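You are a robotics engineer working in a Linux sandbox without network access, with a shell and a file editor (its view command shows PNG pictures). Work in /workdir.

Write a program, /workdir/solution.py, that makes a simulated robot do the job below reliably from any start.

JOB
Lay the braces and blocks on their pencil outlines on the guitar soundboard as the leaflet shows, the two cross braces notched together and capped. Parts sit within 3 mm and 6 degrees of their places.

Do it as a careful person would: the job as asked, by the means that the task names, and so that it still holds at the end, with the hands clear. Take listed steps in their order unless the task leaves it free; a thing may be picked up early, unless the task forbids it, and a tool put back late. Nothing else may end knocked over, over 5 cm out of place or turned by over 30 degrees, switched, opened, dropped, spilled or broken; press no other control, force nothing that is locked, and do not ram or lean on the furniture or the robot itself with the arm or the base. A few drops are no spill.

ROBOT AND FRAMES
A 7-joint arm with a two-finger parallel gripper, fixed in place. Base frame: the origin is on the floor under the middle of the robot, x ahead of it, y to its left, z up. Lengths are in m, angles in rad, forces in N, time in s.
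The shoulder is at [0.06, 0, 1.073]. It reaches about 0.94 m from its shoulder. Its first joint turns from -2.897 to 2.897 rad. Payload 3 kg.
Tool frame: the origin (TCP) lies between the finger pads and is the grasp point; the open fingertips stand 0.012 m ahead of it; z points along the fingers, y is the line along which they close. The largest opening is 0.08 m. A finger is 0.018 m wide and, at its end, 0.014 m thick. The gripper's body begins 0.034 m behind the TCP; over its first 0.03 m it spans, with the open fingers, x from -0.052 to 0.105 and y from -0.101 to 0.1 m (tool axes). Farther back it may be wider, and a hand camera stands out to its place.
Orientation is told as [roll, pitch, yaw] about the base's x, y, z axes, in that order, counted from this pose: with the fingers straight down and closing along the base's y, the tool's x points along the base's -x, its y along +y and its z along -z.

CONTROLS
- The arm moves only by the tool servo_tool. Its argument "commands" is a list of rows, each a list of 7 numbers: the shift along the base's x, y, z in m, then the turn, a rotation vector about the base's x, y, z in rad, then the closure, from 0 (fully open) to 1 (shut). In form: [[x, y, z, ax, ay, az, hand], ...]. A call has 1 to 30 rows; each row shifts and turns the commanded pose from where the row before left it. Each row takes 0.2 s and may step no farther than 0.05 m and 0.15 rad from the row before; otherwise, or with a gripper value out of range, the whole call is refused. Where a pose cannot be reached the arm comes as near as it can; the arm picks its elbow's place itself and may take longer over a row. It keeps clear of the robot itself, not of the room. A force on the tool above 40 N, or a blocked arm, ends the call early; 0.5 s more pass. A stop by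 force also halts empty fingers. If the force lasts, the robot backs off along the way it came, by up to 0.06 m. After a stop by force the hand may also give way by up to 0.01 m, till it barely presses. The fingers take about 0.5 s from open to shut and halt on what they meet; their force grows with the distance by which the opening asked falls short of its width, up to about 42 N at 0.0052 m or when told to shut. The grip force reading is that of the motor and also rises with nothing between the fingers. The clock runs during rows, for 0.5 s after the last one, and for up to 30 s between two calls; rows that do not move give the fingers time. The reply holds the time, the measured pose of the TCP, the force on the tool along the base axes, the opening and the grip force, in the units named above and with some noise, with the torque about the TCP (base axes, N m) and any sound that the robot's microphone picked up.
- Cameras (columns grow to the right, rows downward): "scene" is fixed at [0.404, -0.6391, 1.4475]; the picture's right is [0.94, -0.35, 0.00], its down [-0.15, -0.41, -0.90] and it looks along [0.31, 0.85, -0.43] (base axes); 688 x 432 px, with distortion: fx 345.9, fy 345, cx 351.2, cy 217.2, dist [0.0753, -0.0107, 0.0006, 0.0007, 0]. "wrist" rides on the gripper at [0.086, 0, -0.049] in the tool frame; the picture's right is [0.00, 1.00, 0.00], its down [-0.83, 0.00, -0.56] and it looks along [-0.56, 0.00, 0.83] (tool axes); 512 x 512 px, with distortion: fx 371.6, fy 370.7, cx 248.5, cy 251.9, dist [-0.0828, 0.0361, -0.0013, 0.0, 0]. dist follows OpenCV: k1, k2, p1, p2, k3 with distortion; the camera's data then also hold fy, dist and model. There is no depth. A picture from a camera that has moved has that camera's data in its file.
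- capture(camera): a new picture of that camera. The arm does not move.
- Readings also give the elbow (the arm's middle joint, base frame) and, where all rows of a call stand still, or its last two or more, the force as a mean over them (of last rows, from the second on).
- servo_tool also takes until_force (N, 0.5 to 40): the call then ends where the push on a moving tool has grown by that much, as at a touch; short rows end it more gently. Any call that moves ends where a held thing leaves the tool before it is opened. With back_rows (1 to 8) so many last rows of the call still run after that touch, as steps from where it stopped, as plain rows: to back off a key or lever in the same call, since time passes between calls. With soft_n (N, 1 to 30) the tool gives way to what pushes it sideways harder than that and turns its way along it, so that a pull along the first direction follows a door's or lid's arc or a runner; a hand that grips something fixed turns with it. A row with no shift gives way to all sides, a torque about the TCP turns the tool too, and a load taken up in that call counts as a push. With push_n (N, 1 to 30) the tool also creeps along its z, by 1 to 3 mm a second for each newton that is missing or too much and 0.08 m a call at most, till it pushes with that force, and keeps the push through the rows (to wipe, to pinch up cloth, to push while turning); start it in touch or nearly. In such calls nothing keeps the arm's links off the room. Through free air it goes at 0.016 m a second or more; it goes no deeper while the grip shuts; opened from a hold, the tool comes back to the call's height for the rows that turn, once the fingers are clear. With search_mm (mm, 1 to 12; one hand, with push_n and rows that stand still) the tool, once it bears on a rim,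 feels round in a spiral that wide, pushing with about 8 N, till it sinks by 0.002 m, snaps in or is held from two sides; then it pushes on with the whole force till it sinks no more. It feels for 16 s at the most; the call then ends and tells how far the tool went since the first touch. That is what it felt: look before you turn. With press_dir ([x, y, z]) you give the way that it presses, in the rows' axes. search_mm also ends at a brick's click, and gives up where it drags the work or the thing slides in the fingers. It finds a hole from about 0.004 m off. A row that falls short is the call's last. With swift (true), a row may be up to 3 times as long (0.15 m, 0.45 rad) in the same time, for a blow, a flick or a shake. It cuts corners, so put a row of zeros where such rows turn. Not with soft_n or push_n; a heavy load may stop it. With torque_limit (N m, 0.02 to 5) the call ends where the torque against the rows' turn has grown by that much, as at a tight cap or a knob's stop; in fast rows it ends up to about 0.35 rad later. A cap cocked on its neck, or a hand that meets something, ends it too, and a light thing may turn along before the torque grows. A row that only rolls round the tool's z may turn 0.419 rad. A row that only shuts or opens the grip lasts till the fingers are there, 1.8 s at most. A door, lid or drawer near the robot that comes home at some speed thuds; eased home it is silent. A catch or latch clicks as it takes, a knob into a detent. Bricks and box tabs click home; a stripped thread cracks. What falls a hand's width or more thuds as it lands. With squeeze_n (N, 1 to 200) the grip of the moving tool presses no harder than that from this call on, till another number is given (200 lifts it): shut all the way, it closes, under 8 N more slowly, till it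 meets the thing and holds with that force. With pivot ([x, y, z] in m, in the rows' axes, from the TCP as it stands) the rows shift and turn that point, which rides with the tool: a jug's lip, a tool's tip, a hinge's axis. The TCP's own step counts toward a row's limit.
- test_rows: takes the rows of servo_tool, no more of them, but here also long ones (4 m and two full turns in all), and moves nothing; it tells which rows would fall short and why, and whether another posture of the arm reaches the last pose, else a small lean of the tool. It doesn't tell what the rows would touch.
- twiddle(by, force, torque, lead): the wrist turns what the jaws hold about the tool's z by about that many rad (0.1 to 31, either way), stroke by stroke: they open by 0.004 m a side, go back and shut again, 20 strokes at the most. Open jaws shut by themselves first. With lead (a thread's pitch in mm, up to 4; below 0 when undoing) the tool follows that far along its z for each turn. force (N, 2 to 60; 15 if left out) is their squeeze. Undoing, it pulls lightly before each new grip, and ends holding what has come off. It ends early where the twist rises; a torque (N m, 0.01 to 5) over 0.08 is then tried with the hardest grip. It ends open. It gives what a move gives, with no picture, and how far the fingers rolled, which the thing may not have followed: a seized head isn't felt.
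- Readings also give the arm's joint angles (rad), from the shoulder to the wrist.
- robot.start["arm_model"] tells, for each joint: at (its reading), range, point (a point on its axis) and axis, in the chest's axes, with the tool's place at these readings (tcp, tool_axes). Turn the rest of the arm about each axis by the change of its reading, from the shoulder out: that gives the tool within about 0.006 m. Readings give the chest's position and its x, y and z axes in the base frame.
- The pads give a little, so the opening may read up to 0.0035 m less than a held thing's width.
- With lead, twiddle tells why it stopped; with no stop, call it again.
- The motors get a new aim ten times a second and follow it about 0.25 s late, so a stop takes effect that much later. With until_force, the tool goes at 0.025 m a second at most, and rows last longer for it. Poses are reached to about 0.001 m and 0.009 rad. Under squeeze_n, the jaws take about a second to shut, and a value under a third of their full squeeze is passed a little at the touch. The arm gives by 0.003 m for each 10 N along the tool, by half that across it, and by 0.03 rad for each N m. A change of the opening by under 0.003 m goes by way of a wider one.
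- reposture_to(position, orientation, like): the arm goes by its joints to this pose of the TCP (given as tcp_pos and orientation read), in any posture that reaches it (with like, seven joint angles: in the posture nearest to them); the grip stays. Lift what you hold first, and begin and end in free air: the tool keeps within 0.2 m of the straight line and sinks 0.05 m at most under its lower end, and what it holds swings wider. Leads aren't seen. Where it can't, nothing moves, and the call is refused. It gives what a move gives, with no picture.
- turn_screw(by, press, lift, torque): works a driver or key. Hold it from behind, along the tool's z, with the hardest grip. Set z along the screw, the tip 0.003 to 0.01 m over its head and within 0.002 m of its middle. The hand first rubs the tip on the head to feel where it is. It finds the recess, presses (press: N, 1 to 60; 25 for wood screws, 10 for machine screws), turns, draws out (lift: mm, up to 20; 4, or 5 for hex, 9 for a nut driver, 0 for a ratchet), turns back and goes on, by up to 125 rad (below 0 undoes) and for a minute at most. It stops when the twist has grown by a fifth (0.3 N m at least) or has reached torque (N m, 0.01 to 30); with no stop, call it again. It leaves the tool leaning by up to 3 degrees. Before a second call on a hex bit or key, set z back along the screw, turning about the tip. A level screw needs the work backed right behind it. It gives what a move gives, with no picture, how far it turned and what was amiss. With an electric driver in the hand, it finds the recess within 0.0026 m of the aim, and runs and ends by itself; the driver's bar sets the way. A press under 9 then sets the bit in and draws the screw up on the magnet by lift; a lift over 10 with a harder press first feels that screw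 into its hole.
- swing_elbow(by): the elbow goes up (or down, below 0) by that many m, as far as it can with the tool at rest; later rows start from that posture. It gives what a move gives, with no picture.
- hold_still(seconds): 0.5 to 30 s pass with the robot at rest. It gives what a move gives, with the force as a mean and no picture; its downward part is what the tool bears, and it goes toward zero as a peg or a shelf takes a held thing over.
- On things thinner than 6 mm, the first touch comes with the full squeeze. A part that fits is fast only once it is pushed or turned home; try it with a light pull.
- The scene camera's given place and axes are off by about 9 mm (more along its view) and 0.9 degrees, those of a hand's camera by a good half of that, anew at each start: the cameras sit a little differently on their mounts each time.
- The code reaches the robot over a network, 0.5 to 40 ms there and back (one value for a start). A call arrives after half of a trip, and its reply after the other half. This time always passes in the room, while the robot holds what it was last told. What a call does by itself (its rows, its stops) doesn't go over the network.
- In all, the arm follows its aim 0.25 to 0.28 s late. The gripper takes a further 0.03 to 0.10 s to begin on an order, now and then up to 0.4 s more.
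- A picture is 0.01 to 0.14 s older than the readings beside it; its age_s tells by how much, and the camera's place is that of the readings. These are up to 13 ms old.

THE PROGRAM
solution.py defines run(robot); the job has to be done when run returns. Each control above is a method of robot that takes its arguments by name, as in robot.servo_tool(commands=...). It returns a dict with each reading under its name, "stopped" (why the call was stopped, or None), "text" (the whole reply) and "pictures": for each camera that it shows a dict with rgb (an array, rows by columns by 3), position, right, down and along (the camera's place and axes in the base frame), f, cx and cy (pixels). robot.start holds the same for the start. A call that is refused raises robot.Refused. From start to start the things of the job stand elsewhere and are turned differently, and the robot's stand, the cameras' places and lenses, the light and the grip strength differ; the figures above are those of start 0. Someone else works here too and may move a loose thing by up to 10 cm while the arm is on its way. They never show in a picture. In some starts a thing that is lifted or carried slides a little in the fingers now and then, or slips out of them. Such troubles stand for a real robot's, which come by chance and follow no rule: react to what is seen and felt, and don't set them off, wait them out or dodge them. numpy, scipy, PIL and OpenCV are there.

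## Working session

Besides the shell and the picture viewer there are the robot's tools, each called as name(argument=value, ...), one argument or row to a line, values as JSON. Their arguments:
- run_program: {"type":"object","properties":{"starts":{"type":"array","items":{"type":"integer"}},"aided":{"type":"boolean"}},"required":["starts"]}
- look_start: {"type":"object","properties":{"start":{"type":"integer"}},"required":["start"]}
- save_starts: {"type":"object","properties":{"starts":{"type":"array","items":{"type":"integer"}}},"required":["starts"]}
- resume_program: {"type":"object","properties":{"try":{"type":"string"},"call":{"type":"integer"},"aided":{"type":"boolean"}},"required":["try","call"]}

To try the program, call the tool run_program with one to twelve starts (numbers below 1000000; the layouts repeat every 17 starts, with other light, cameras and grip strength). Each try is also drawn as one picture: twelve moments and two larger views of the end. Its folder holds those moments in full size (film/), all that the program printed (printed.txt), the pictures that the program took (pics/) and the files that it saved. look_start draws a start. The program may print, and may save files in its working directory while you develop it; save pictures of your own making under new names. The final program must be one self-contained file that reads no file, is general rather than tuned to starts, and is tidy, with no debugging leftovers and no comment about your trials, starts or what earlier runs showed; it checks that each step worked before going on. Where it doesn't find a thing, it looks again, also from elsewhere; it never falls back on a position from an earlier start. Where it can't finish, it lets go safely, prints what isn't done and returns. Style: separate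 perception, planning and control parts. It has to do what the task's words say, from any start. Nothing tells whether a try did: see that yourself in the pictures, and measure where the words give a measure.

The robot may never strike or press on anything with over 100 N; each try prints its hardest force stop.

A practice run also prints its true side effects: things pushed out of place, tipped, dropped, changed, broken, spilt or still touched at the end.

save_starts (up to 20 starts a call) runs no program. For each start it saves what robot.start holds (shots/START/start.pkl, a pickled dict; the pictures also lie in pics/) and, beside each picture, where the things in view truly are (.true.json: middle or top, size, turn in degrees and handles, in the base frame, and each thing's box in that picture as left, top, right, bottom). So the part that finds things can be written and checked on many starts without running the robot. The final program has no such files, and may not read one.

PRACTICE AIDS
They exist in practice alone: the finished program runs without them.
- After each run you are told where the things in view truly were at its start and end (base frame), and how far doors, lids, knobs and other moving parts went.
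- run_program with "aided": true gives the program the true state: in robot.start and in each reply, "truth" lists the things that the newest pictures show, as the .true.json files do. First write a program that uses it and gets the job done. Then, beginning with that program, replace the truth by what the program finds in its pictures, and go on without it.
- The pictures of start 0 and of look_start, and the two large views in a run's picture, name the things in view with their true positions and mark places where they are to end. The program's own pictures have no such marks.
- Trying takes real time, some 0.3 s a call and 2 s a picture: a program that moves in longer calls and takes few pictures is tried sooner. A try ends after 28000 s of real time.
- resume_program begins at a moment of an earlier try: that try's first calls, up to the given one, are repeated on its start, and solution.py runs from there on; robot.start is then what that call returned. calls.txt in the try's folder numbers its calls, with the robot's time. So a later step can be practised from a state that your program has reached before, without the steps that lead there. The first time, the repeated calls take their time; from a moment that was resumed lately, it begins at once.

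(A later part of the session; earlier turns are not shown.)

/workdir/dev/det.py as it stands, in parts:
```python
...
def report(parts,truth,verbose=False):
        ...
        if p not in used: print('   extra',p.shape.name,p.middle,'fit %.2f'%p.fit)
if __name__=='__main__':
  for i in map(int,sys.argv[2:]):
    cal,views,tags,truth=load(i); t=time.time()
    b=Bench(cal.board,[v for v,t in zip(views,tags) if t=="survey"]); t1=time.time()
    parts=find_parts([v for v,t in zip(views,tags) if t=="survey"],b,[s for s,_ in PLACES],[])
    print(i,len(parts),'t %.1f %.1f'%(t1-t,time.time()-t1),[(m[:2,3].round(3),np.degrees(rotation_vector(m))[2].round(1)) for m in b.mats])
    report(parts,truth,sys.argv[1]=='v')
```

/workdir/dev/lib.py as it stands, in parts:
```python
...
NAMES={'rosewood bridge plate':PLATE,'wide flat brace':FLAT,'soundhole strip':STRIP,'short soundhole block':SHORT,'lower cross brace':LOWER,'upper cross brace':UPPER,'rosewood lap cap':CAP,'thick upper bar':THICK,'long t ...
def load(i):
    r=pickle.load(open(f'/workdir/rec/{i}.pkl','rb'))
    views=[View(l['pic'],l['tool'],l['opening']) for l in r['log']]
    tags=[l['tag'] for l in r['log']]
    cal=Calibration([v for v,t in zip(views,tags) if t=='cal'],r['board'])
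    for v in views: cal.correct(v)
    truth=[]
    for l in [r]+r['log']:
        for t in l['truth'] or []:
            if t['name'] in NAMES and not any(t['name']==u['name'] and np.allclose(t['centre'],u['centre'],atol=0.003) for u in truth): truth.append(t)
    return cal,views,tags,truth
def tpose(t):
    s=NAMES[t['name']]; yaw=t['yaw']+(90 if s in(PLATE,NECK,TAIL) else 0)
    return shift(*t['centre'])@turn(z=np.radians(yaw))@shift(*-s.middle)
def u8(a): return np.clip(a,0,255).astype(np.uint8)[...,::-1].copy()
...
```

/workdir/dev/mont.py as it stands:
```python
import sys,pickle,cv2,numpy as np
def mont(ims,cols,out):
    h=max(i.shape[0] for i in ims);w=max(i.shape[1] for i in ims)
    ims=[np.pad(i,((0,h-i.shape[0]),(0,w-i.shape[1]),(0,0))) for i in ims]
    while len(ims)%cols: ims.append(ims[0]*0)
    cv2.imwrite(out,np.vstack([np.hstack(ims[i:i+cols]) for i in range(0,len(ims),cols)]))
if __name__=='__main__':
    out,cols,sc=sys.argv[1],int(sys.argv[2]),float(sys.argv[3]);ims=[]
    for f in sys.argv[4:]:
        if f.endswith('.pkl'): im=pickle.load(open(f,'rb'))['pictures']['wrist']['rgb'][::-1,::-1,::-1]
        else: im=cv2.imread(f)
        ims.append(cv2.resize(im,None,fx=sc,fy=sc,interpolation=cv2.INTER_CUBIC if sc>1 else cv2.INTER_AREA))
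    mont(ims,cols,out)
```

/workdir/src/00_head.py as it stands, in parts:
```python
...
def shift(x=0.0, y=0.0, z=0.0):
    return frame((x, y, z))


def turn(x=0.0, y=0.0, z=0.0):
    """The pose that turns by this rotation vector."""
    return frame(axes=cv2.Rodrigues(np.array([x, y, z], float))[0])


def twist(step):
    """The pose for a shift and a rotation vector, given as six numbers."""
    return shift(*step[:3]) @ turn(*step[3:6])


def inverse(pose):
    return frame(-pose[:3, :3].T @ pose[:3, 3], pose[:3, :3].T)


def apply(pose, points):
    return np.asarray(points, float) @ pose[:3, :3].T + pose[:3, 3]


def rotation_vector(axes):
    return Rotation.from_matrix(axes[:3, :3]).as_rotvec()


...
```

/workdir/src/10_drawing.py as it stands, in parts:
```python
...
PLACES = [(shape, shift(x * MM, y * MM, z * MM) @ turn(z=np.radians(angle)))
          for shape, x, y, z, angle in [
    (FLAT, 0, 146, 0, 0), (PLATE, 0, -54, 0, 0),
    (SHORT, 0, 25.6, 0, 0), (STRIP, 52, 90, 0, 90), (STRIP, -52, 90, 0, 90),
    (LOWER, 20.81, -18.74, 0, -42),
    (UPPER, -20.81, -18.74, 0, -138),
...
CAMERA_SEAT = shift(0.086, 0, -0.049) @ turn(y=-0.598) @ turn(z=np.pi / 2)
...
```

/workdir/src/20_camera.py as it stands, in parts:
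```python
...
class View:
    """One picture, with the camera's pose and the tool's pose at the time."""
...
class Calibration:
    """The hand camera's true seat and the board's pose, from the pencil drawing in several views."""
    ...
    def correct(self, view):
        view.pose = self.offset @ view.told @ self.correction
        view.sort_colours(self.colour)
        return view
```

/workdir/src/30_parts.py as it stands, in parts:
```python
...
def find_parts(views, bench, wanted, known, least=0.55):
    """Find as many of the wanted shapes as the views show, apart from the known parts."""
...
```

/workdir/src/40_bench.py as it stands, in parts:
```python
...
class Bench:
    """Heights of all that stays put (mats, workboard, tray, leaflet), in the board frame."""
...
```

```bash
cd /workdir && ls runs/011_start2 && sed -n 128,150p runs/011_start2/calls.txt | cut -c1-330; grep -v elbow runs/011_start3/printed.txt | head -60 | cut -c1-150
```

```text
calls.txt
film
film.png
pics
printed.txt
rec.pkl
solution.py
128 188.7 s servo_tool
129 189.5 s servo_tool
130 189.5 s capture
131 190.3 s servo_tool
132 191.1 s servo_tool
133 191.8 s servo_tool
134 192.6 s servo_tool
135 193.3 s servo_tool
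136 195.0 s servo_tool
137 195.0 s capture
138 196.0 s servo_tool
139 197.8 s servo_tool
140 200.6 s servo_tool
141 200.7 s capture
142 203.2 s servo_tool
143 203.2 s capture
144 205.7 s servo_tool
145 207.9 s servo_tool
146 210.1 s servo_tool
147 212.3 s servo_tool
148 212.3 s capture
149 215.0 s servo_tool
150 217.2 s servo_tool
survey 14 parts
PLACE 0 wide flat brace
  examined wide flat brace [ 76.4 314.9   0.3] yaw -179.8 tilt 0.2 err [0.2 1.3 0.9] t 115.8 pic 28
  take [ 0.  0. 13.] lean 0 open 0.028
   feel False [-0.05 -0.42  0.13] [ 0.09 -0.09 -0.03] [0.0, 0.2, -0.4]
  held w 15.1 f 19.9 [-0.5  0.  13.2]
   feel True [-0.87  0.34  5.15] [ 0.03 -0.19  0.15] [-0.3, 0.3, 0.0]
   feel True [0.73 0.64 5.25] [ 0.31  0.26 -0.31] [0.0, -0.3, 0.2]
  examined wide flat brace [  0.6 145.6   3.2] yaw -179.8 tilt 0.4 err [ 0.2 -0.3 -0.2] t 153.4 pic 35
PLACE 1 bridge plate
  examined bridge plate [ 89.1 268.6  -2. ] yaw 0.3 tilt 0.0 err [-0.8 -1.  -1.4] t 168.1 pic 38
  take [-0.  0. 13.] lean 0 open 0.044
   feel False [0.98 2.29 0.58] [-0.29  0.12  0.18] [1.5, 0.7, -0.5]
  held w 31.2 f 17.7 [ 2.4  0.  13.5]
   feel True [0.37 0.05 4.2 ] [ 0.   -0.   -0.31] [0.3, -0.6, 0.3]
  examined bridge plate [  0.8 -54.    2. ] yaw -0.0 tilt 0.0 err [ 0.1 -0.7 -1.4] t 208.0 pic 45
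PLACE 2 short soundhole block
the short soundhole block isn't where it was seen
survey 9 parts
  examined short soundhole block [-152.9  269.1   -6.5] yaw 138.8 tilt 0.0 err [-0.4  0.4  0.1] t 350.8 pic 69
  take [-0.   0.  13.3] lean 0 open 0.019
   feel False [-0.53 -1.39 -0.02] [ 0.11  0.12 -0.06] [0.5, 0.0, -0.2]
  held w 6.3 f 21.8 [ 0.7  0.  13.4]
the arm was stopped: stopped in row 8: the held thing left the tool; the commanded pose is now the measured one
the short soundhole block isn't where it was seen
  examined short soundhole block [-140.9  248.8   -6.5] yaw 125.8 tilt 0.0 err [ 0.5 -0.2  0.1] t 419.2 pic 77
  take [-0.   0.  13.3] lean 0 open 0.019
   feel False [1.04 0.42 0.07] [ 0.25  0.1  -0.07] [0.9, 0.1, 0.3]
  held w 6.3 f 21.2 [-0.8 -0.  13. ]
   feel True [-1.18  0.8   4.91] [ 0.15 -0.06  0.04] [0.8, -0.3, 1.0]
   feel True [-0.88  0.6   4.81] [-0.26  0.26  0.1 ] [-0.7, -0.5, 0.5]
   feel True [ 1.72 -0.2   4.71] [ 0.19 -0.02  0.1 ] [-0.2, -0.2, 0.1]
   feel True [ 0.22 -0.4   4.61] [ 0.19 -0.02  0.1 ] [-0.6, -0.5, 0.0]
  examined short soundhole block [ 0.2 25.2  4.6] yaw 1.2 tilt 0.4 err [-0.   0.2 -0.7] t 469.0 pic 84
PLACE 3 soundhole strip
  examined soundhole strip [-56.  315.7  -0.1] yaw -179.6 tilt 0.1 err [ 0.   0.3 -0.5] t 479.0 pic 87
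  take [-2.1  0.  14.5] lean 10 open 0.022
   feel False [-0.8   1.33 -0.09] [-0.09 -0.3   0.05] [0.2, -0.5, 0.1]
  held w 8.9 f 18.1 [ 0.1  0.  14.6]
   feel True [0.39 0.78 4.81] [-0.05  0.11  0.3 ] [-0.3, -1.0, 0.7]
  examined soundhole strip [52.6 91.2  3.8] yaw 91.2 tilt 0.6 err [-0.6 -0.1 -0.6] t 525.3 pic 94
  take [-0.  0. 13.] lean 0 open 0.022
   feel True [-0.1  0.1 -0.4] [0.01 0.02 0.08] [-1.2, -0.7, -0.6]
  held w 9.1 f 18.7 [ 0.1  0.  12.6]
   feel True [0.6  0.51 5.18] [0.11 0.11 0.16] [-0.3, -0.6, 0.5]
  examined soundhole strip [52.6 90.2  3.6] yaw 91.4 tilt 0.4 err [ 0.2  0.1 -0.8] t 561.0 pic 101
PLACE 4 soundhole strip
  examined soundhole strip [-125.5  317.    -1. ] yaw -179.7 tilt 0.0 err [ 0.5  0.5 -1.4] t 586.3 pic 104
  take [ 0.   4.1 16.7] lean 20 open 0.057999999999999996
   feel False [-1.41 -0.13  0.86] [-0.36  0.02 -0.05] [-0.6, 0.0, -0.3]
  held w 45.1 f 18.4 [ 3.   0.  17.3]
   feel True [-0.79  0.86  4.2 ] [ 0.09 -0.24  0.23] [-0.8, 0.5, -0.2]
   feel True [-0.29 -0.14  4.1 ] [ 0.08 -0.16 -0.31] [0.3, -0.3, 0.2]
  examined soundhole strip [-52.2  90.1   4. ] yaw -90.3 tilt 0.4 err [-0.1  0.2 -0.4] t 632.9 pic 111
PLACE 5 lower cross brace
  examined lower cross brace [ 25.5 425.6  -3.8] yaw -0.7 tilt 0.2 err [-0.5 -0.6 -1.2] t 654.0 pic 114
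  take [-0.   0.  16.9] lean 0 open 0.019
   feel False [ 1.64 -0.75  0.33] [-0.    0.01  0.11] [0.8, -0.3, -0.3]
  held w 6.4 f 21.6 [ 0.8  0.  17.4]
   feel True [0.52 0.29 4.35] [ 0.17  0.   -0.02] [0.5, 0.4, 1.1]
```

View /workdir/runs/011_start9/film.png

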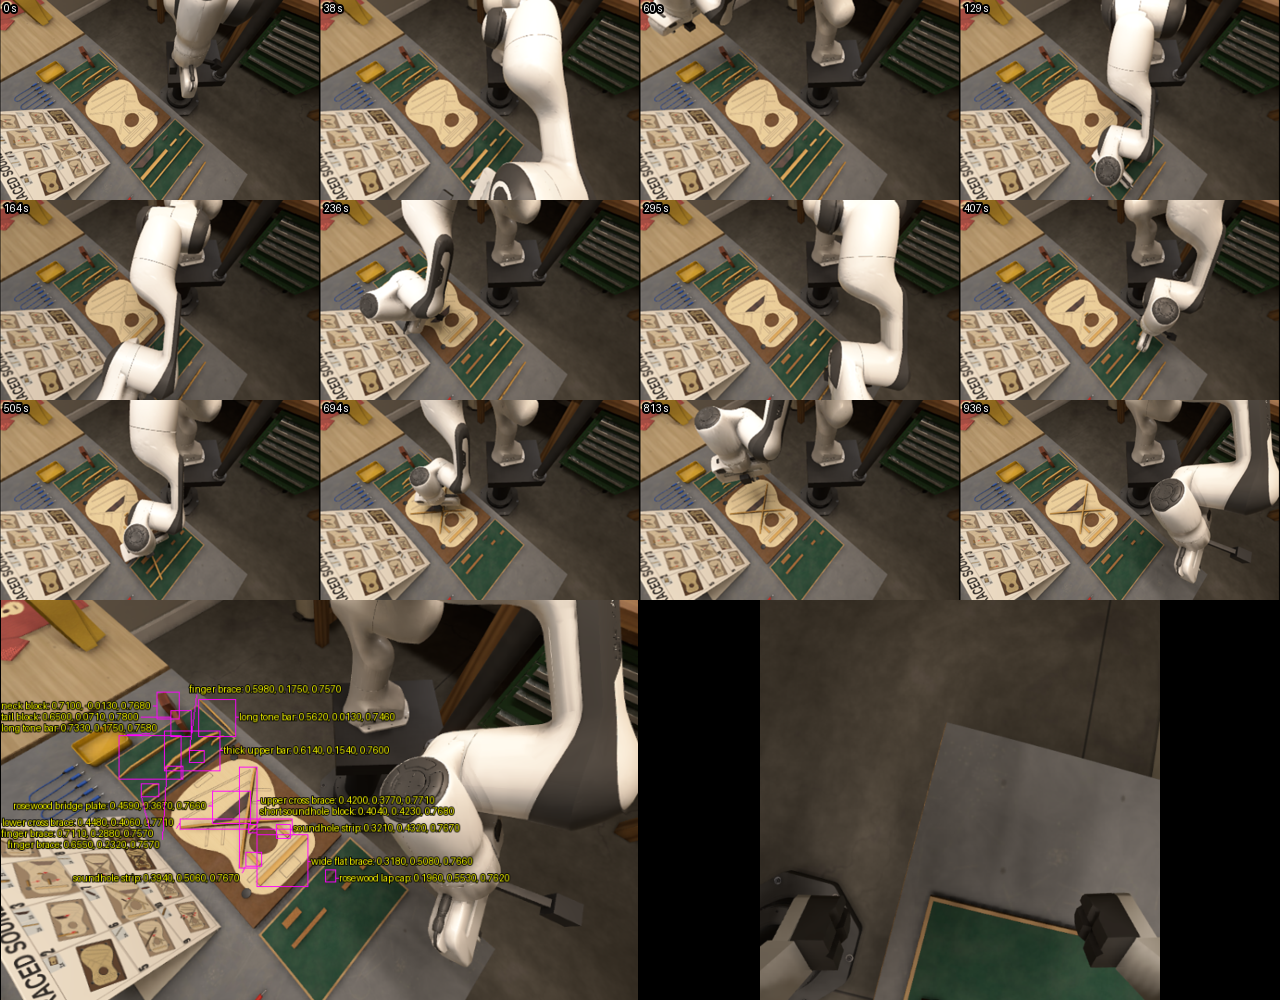

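```bash
cd /workdir && cat > dev/hand.py <<'E'
exec(open('dev/lib.py').read())
r=pickle.load(open(sys.argv[1]+'/rec.pkl','rb'))
last=None
for n,l in enumerate(r['log']):
    if l['tag'].startswith('take') and l['truth']:
        ts=[t for t in l['truth'] if t['name'] in NAMES]
        if not ts: continue
        t=min(ts,key=lambda t:np.linalg.norm(np.array(t['centre'])-l['tool'][:3,3]))
        if last!=l['tag']: print(l['tag'],t['name']); last=l['tag']; continue
        print('   ',n,'in tool',(apply(inverse(l['tool']),t['centre'])*1e3).round(1),'z',t['centre'][2],t.get('z_range',t.get('z')),'tilt',t['tilt'],'tool z %.4f'%l['tool'][2,3])
print(t)
E
python3 dev/hand.py runs/011_start2
```

```text
take28 wide flat brace
    29 in tool [ 1.6 -0.  10.8] z 0.763 None tilt 0 tool z 0.7738
    30 in tool [ 1.6  0.1 10.9] z 0.795 None tilt 0 tool z 0.8059
    31 in tool [ 1.1  0.3 11.6] z 0.766 None tilt 0 tool z 0.7776
take38 rosewood bridge plate
    39 in tool [-0.4  0.  10.1] z 0.762 None tilt 1 tool z 0.7721
    40 in tool [-1.2  0.3 10.6] z 0.791 None tilt 1 tool z 0.8016
    41 in tool [-1.  -0.1 10.2] z 0.766 None tilt 1 tool z 0.7762
take48 short soundhole block
    49 in tool [0.4 0.4 8.4] z 0.757 None tilt 0 tool z 0.7654
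    50 in tool [1.3 0.2 8.8] z 0.792 None tilt 0 tool z 0.8008
    51 in tool [ 0.7 -0.   9.3] z 0.768 None tilt 0 tool z 0.7773
take58 soundhole strip
    59 in tool [-1.   0.4  9.6] z 0.763 None tilt 0 tool z 0.7726
    60 in tool [-1.5  0.2  9.4] z 0.793 None tilt 0 tool z 0.8024
    61 in tool [-1.2 -0.2  9.3] z 0.767 None tilt 0 tool z 0.7763
take68 soundhole strip
    69 in tool [-1.2  0.1  9.7] z 0.763 None tilt 0 tool z 0.7727
    70 in tool [-0.8 -0.1  9.8] z 0.791 None tilt 0 tool z 0.8008
    71 in tool [-1.3 -0.2  9. ] z 0.767 None tilt 0 tool z 0.7760
take78 lower cross brace
    79 in tool [1.3 0.3 7.7] z 0.76 None tilt 0 tool z 0.7677
    80 in tool [0.5 0.3 8.8] z 0.797 None tilt 0 tool z 0.8058
    81 in tool [0.5 0.4 7.8] z 0.772 None tilt 0 tool z 0.7798
{'name': 'lower cross brace', 'centre': [0.486, 0.372, 0.772], 'size': [0.3, 0.007, 0.015], 'yaw': 3.0, 'tilt': 0, 'foot_top_z': [0.764, 0.78]}
```

```bash
cd /workdir && grep -n -i "stop" runs/011_start3/printed.txt | cut -c1-200; grep -v servo_tool$ runs/011_start3/calls.txt | grep -v capture$ | grep -v swing | head; cp runs/011_start3/rec.pkl rec/103.pkl; cp runs/011_start2/rec.pkl rec/102.pkl; cp runs/011_start9/rec.pkl rec/109.pkl; cat > dev/t.py <<'E'
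exec(open('dev/lib.py').read())
for i in (102,103,109,17,21,23,24,28,32):
    cal,views,tags,truth=load(i)
    print(i,'err %.3f n %d'%(cal.error,cal.count),cal.board[:3,3]*1e3,'%.2f'%np.degrees(rotation_vector(cal.board))[2],cal.colour,cal.correction[:3,3]*1e3,np.degrees(rotation_vector(cal.correction)),cal.offset[:3,3]*1e3)
    if i==103: mont([u8(v.rgb) for v in views[:7]+views[7:25:4]],4,'v/a.png')
E
python3 dev/t.py; python3 dev/det.py n 103
```

```text
24:the arm was stopped: stopped in row 8: the held thing left the tool; the commanded pose is now the measured one
Still running in the background as job /tmp/bash_jobs.1000/8e39ae8f2229 (pid 3040).bash:  3052 Killed                     python3 dev/t.py
```

View /workdir/v/a.png

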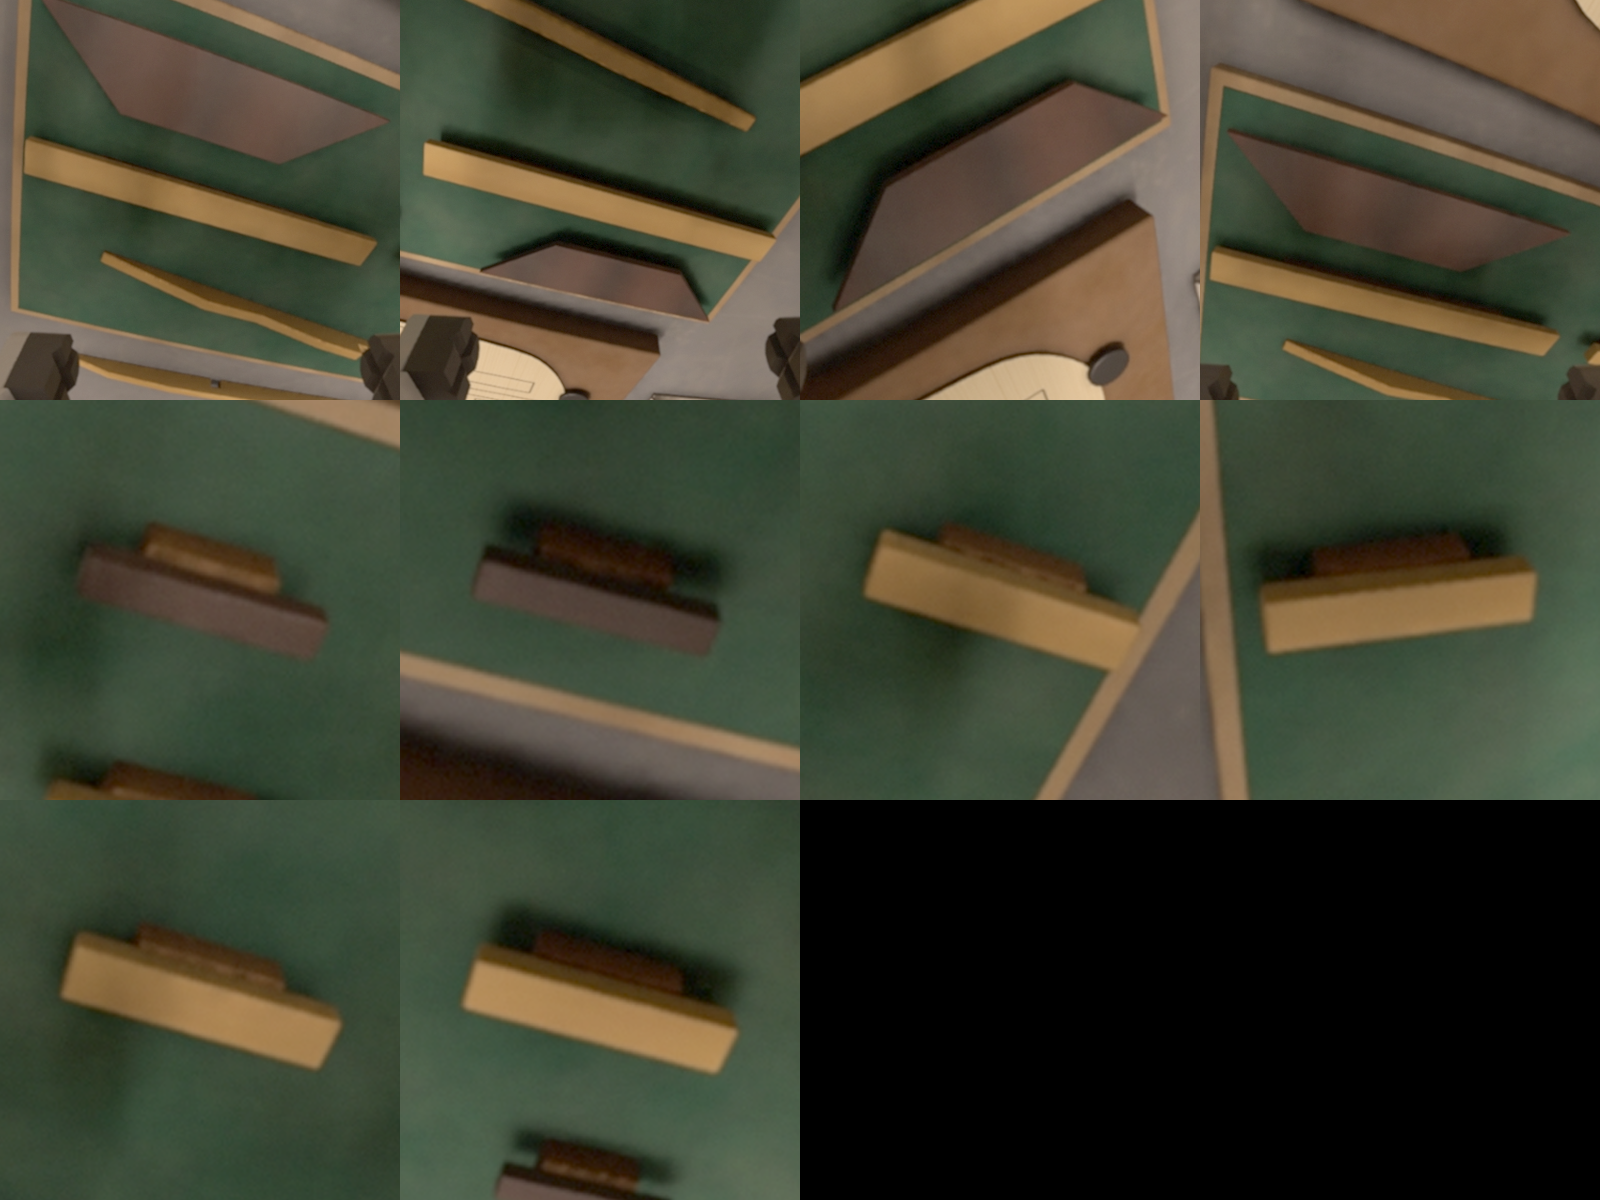

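```bash
cd /workdir && kill -- -$(cat /tmp/bash_jobs.1000/8e39ae8f2229/pid) 2>/dev/null; python3 - <<'E'
p='dev/lib.py'; s=open(p).read()
a=s.index('def load'); b=s.index('def tpose')
s=s[:a]+'''class Rec:
    def __init__(self,i):
        f=i if isinstance(i,str) and not i.isdigit() else f'/workdir/rec/{i}.pkl'
        if os.path.isdir(f): f+='/rec.pkl'
        self.r=r=pickle.load(open(f,'rb')); self.log=r['log']; self.tags=[l['tag'] for l in self.log]
        self.calviews=[self.raw(n) for n,t in enumerate(self.tags) if t=='cal']
        self.cal=Calibration(self.calviews,r['board']); self.board=self.cal.board
        self.truth=[]
        for l in [r]+[l for l in self.log if l['tag'] in('cal','survey')][:25]:
            for t in l['truth'] or []:
                if t['name'] in NAMES and not any(t['name']==u['name'] and np.allclose(t['centre'],u['centre'],atol=0.003) for u in self.truth): self.truth.append(t)
    def raw(self,n): l=self.log[n]; return View(l['pic'],l['tool'],l['opening'])
    def view(self,n): return self.cal.correct(self.raw(n))
    def views(self,tag,most=30): return [self.view(n) for n in [n for n,t in enumerate(self.tags) if t==tag][:most]]
'''+s[b:]
open(p,'w').write(s)
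p='dev/det.py'; s=open(p).read()
a=s.index("if __name__")
s=s[:a]+'''if __name__=='__main__':
  for i in sys.argv[2:]:
    R=Rec(i); vs=R.views('survey',18); t=time.time()
    b=Bench(R.board,vs); t1=time.time()
    parts=find_parts(vs,b,[s for s,_ in PLACES],[])
    print(i,len(parts),'t %.1f %.1f'%(t1-t,time.time()-t1),[(m[:2,3].round(3),float(np.degrees(rotation_vector(m))[2].round(1))) for m in b.mats],flush=True)
    report(parts,R.truth,sys.argv[1]=='v'); del R,vs
'''
open(p,'w').write(s)
E
cat > dev/t.py <<'E'
exec(open('dev/lib.py').read())
for i in (102,103,109,17,21,23,24,28,32):
    R=Rec(i); cal=R.cal
    print(i,'err %.3f n %d'%(cal.error,cal.count),cal.board[:3,3]*1e3,'%.2f'%np.degrees(rotation_vector(cal.board))[2],cal.colour,cal.correction[:3,3]*1e3,np.degrees(rotation_vector(cal.correction)),cal.offset[:3,3]*1e3)
    if i==103: mont([u8(R.raw(n).rgb) for n in [0,1,2,3,4,5,6,8,12,16,20,24]],4,'v/a.png')
    del R
E
timeout 200 python3 dev/t.py; timeout 200 python3 dev/det.py n 103
```

```text
102 err 0.151 n 3218 [457.293 369.961 763.954] 44.85 [166.724 139.27   98.992] [3.537 2.566 3.13 ] [-0.264  0.028  0.077] [ 1.388 -0.285  0.817]
103 err 0.191 n 3009 [386.856 369.494 762.62 ] 45.63 [185.334 148.    102.161] [-1.084 -1.504  6.796] [ 0.343  0.425 -0.708] [1.529 1.071 0.938]
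109 err 0.245 n 3242 [421.619 404.974 764.115] 45.35 [149.047 130.528  95.259] [-4.782  0.079  0.169] [ 0.528  0.86  -0.18 ] [-1.136  0.283  0.495]
17 err 0.134 n 3263 [492.609 334.845 764.169] 44.78 [188.391 160.428 116.337] [ 0.253  0.789 -7.792] [ 0.208 -0.587  0.232] [0.418 1.648 0.433]
21 err 0.089 n 3168 [535.094  87.867 763.729] 0.10 [169.234 134.473  91.322] [-4.963  2.703  4.94 ] [-0.583 -0.115 -0.431] [0.803 1.484 0.616]
23 err 0.137 n 3267 [484.802 -11.998 763.522] 0.01 [216.193 177.761 128.633] [ 3.893 -4.025 -6.402] [-0.457 -0.187 -0.15 ] [-0.404 -1.153  0.374]
24 err 0.095 n 3244 [457.561 369.89  763.809] 44.98 [213.895 185.301 138.98 ] [-2.626  0.545 -4.552] [-0.342  0.06  -0.235] [ 0.889 -0.798  0.314]
28 err 0.161 n 3250 [422.211 405.123 763.891] 44.90 [165.091 146.23  106.971] [ 3.563 -0.021 -2.04 ] [0.387 0.223 0.195] [-1.064 -0.5    0.501]
32 err 0.129 n 3213 [457.323 369.89  763.438] 44.98 [151.839 125.944  90.097] [ 4.006 -3.095  1.709] [0.258 0.327 0.159] [-1.537 -0.237  0.565]
103 12 t 1.9 66.8 [(array([-0.002, -0.353]), 179.6), (array([0.006, 0.335]), 179.2)]
   BAD rosewood bridge plate -> bridge plate [ 0.8 -0.8 -1.4] tilt 0.4 0 yaw 0.7 fit 0.62 seen 4.3
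   BAD wide flat brace -> wide flat brace [ 1.8  0.4 -1. ] tilt 0.2 0 yaw 0.3 fit 0.60 seen 4.8
   BAD soundhole strip -> wide flat brace [94.8 93.4 -2. ] tilt 0.2 0 yaw 0.3 fit 0.60 seen 4.8
   BAD soundhole strip -> lower cross brace [ 29.2 184.   -2.2] tilt 0.0 0 yaw -0.6 fit 0.58 seen 5.0
   BAD short soundhole block -> wide flat brace [128.8 195.4   5. ] tilt 0.2 0 yaw 42.3 fit 0.60 seen 4.8
   BAD lower cross brace -> lower cross brace [ 0.2 -1.   1.8] tilt 0.0 0 yaw 0.4 fit 0.58 seen 5.0
   BAD upper cross brace -> upper cross brace [ 0.2 -0.6 -2. ] tilt 0.2 0 yaw 0.4 fit 0.61 seen 4.4
   BAD rosewood lap cap -> wide flat brace [ 53.8 117.4  -1. ] tilt 0.2 0 yaw 0.3 fit 0.60 seen 4.8
   BAD thick upper bar -> thick upper bar [-0.6 -0.5 -0.2] tilt 0.2 0 yaw 0.8 fit 0.66 seen 4.3
   BAD long tone bar -> finger brace [-122.7   53.1   -1.2] tilt 0.1 0 yaw -88.7 fit 0.56 seen 4.5
   BAD neck block -> long tone bar [-14.9  89.4 -21.7] tilt 0.4 0 yaw -53.9 fit 0.71 seen 4.9
   BAD tail block -> finger brace [-31.7  67.1 -23.2] tilt 0.1 0 yaw -55.7 fit 0.56 seen 4.5
   BAD finger brace -> finger brace [ 1.3  0.5 -0.5] tilt 0.5 0 yaw -0.3 fit 0.63 seen 5.5
   BAD finger brace -> long tone bar [ 51.1 -27.6   1.3] tilt 0.4 0 yaw 0.1 fit 0.71 seen 4.9
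   BAD finger brace -> finger brace [-54.7 -56.9  -0.2] tilt 0.1 0 yaw 0.3 fit 0.56 seen 4.5
   extra finger brace [0.198 0.992 0.733] fit 0.76
   extra soundhole strip [0.191 0.988 0.712] fit 0.65
   extra finger brace [0.226 1.023 0.718] fit 0.81
   extra soundhole strip [0.222 1.014 0.738] fit 0.79
```

View /workdir/v/a.png

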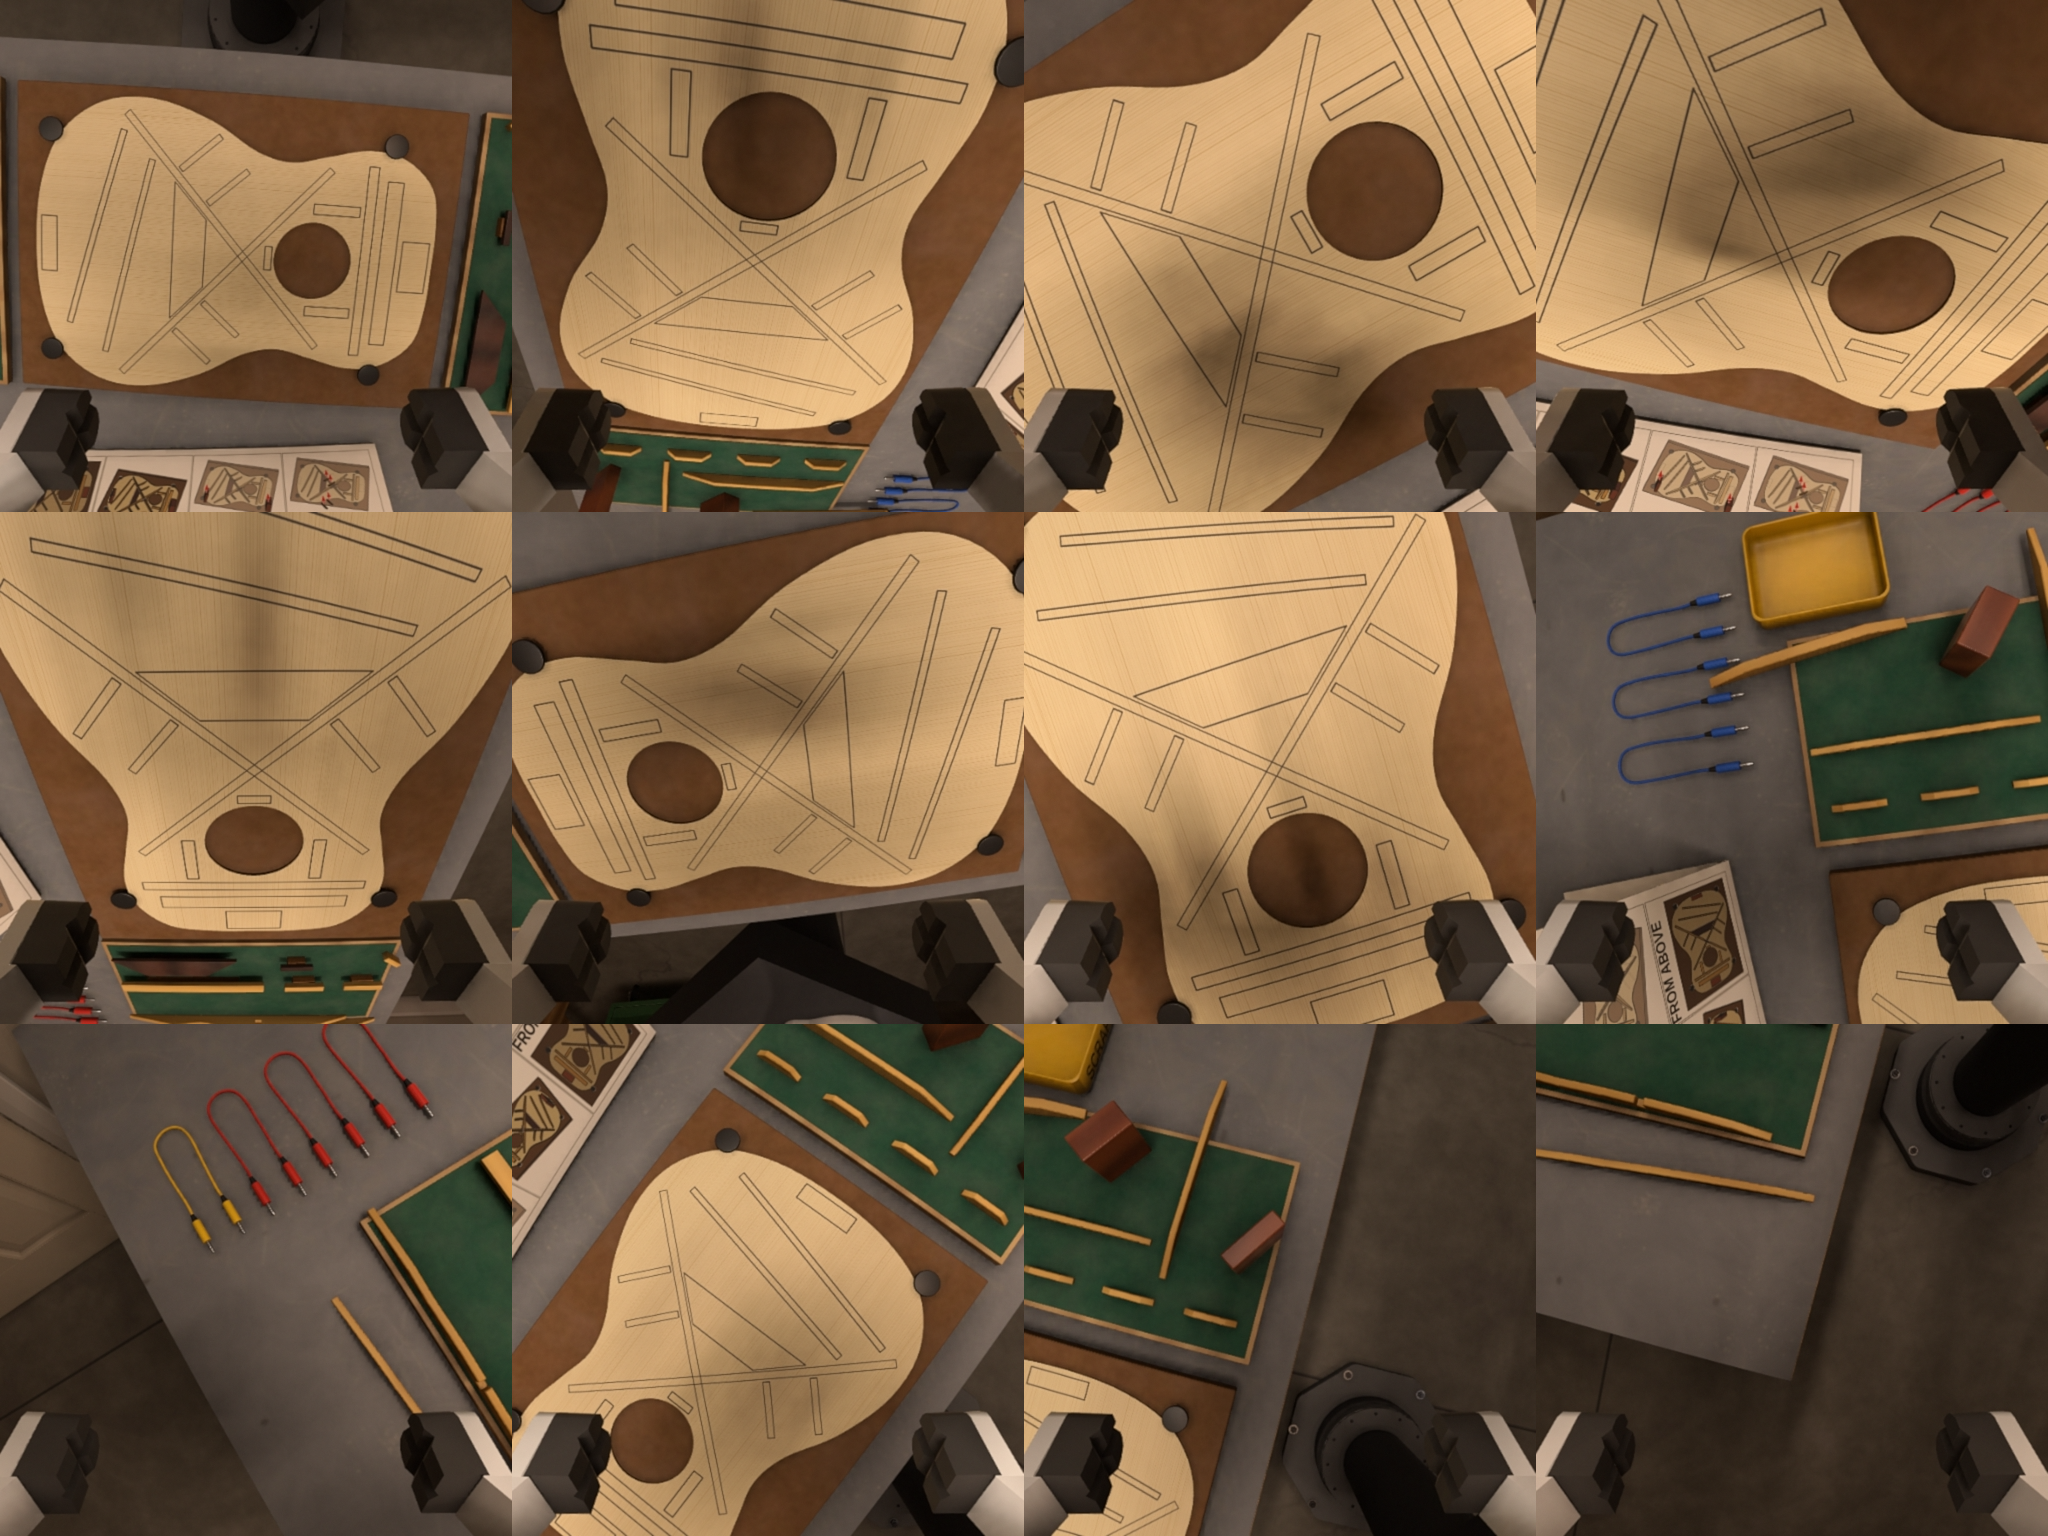

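```bash
cd /workdir && cat > dev/t.py <<'E'
exec(open('dev/lib.py').read())
np.set_printoptions(precision=2)
for i in (103,109,21):
    R=Rec(i); print(i)
    L=R.log[:60]
    T=np.array([l['tool'] for l in L]); C=np.array([R.raw(n).told for n in range(len(L))])
    # told = W @ tool @ S
    S0=inverse(T[0])@C[0]
    def res(v):
        W=shift(*v[:3]); Wr=turn(*v[3:6]); out=[]
        for t,c in zip(T,C):
            m=t@S0@twist(v[6:]); out+= [*(m[:3,3]+v[:3]-c[:3,3])*1e3,*np.degrees(rotation_vector(Wr@m@inverse(c)))]
        return np.array(out)
    from scipy.optimize import least_squares
    s=least_squares(res,np.zeros(12),x_scale=1e-3)
    e=s.fun.reshape(-1,6)
    print(' world shift',s.x[:3]*1e3,'world rot',np.degrees(s.x[3:6]),'rms',e.std(0),'max',np.abs(e).max(0))
    S=S0@twist(s.x[6:]); print(' seat',S[:3,3]*1e3,np.degrees(rotation_vector(inverse(CAMERA_SEAT)@S)), 'fitted',R.cal.seat[:3,3]*1e3,np.degrees(rotation_vector(inverse(CAMERA_SEAT)@R.cal.seat)))
    print(e[:7]); print(L[0]['pic']['f'],L[0]['pic']['fy'],L[0]['pic']['cx'],L[0]['pic']['cy'],L[0]['pic']['dist'])
    del R
E
timeout 300 python3 dev/t.py
```

```text
103
 world shift [-1.57 -1.02 -0.64] world rot [ 0.01 -0.05 -0.06] rms [0.17 0.15 0.17 0.03 0.03 0.04] max [0.48 0.38 0.4  0.09 0.07 0.09]
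 seat [ 85.96   0.01 -48.88] [ 0.05  0.   -0.01] fitted [ 83.51  -1.15 -42.6 ] [ 0.38  0.42 -0.66]
[[-0.06  0.04  0.05 -0.01  0.03  0.  ]
 [ 0.11 -0.03  0.11 -0.04  0.07  0.  ]
 [ 0.16  0.12  0.16 -0.01 -0.05  0.07]
 [-0.09  0.28  0.07 -0.02 -0.02 -0.01]
 [-0.4   0.03 -0.09 -0.   -0.02 -0.03]
 [ 0.14 -0.07  0.22  0.03  0.01 -0.05]
 [ 0.07  0.09  0.17  0.03 -0.01 -0.02]]
371.6 370.7 248.5 251.9 [-0.08  0.04 -0.    0.    0.  ]
109
 world shift [ 1.28 -0.2  -0.48] world rot [-0.03  0.16  0.12] rms [0.18 0.16 0.15 0.04 0.03 0.05] max [0.49 0.41 0.41 0.08 0.1  0.11]
 seat [ 85.97   0.01 -48.97] [ 0.05 -0.01  0.  ] fitted [ 85.72  -4.92 -49.09] [ 0.62  0.94 -0.26]
[[-0.41  0.02 -0.1   0.05 -0.03  0.02]
 [ 0.05  0.06 -0.07  0.05 -0.03  0.05]
 [-0.28  0.19 -0.09 -0.04 -0.04  0.08]
 [ 0.23 -0.2  -0.23  0.02  0.    0.01]
 [-0.1  -0.07 -0.23  0.   -0.02 -0.03]
 [ 0.05 -0.02 -0.13 -0.01  0.   -0.03]
 [-0.25 -0.08 -0.28  0.03 -0.04  0.03]]
371.6 370.7 248.5 251.9 [-0.08  0.04 -0.    0.    0.  ]
21
 world shift [-0.88 -1.55 -0.57] world rot [-0.01 -0.03 -0.03] rms [0.15 0.15 0.15 0.04 0.03 0.04] max [0.33 0.35 0.42 0.09 0.09 0.09]
 seat [ 85.95   0.03 -48.85] [0.04 0.   0.01] fitted [ 81.    -4.92 -46.34] [-0.55 -0.15 -0.4 ]
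[[-0.11 -0.3  -0.17  0.02 -0.01  0.06]
 [-0.05  0.07 -0.02 -0.04 -0.01  0.03]
 [ 0.14 -0.15  0.12  0.06  0.03 -0.03]
 [ 0.05 -0.21 -0.02  0.04 -0.02 -0.02]
 [-0.15  0.12 -0.02  0.02  0.03 -0.05]
 [-0.07 -0.11 -0.2  -0.03  0.    0.02]
 [-0.17  0.04  0.16 -0.04 -0.02  0.06]]
371.6 370.7 248.5 251.9 [-0.08  0.04 -0.    0.    0.  ]
```

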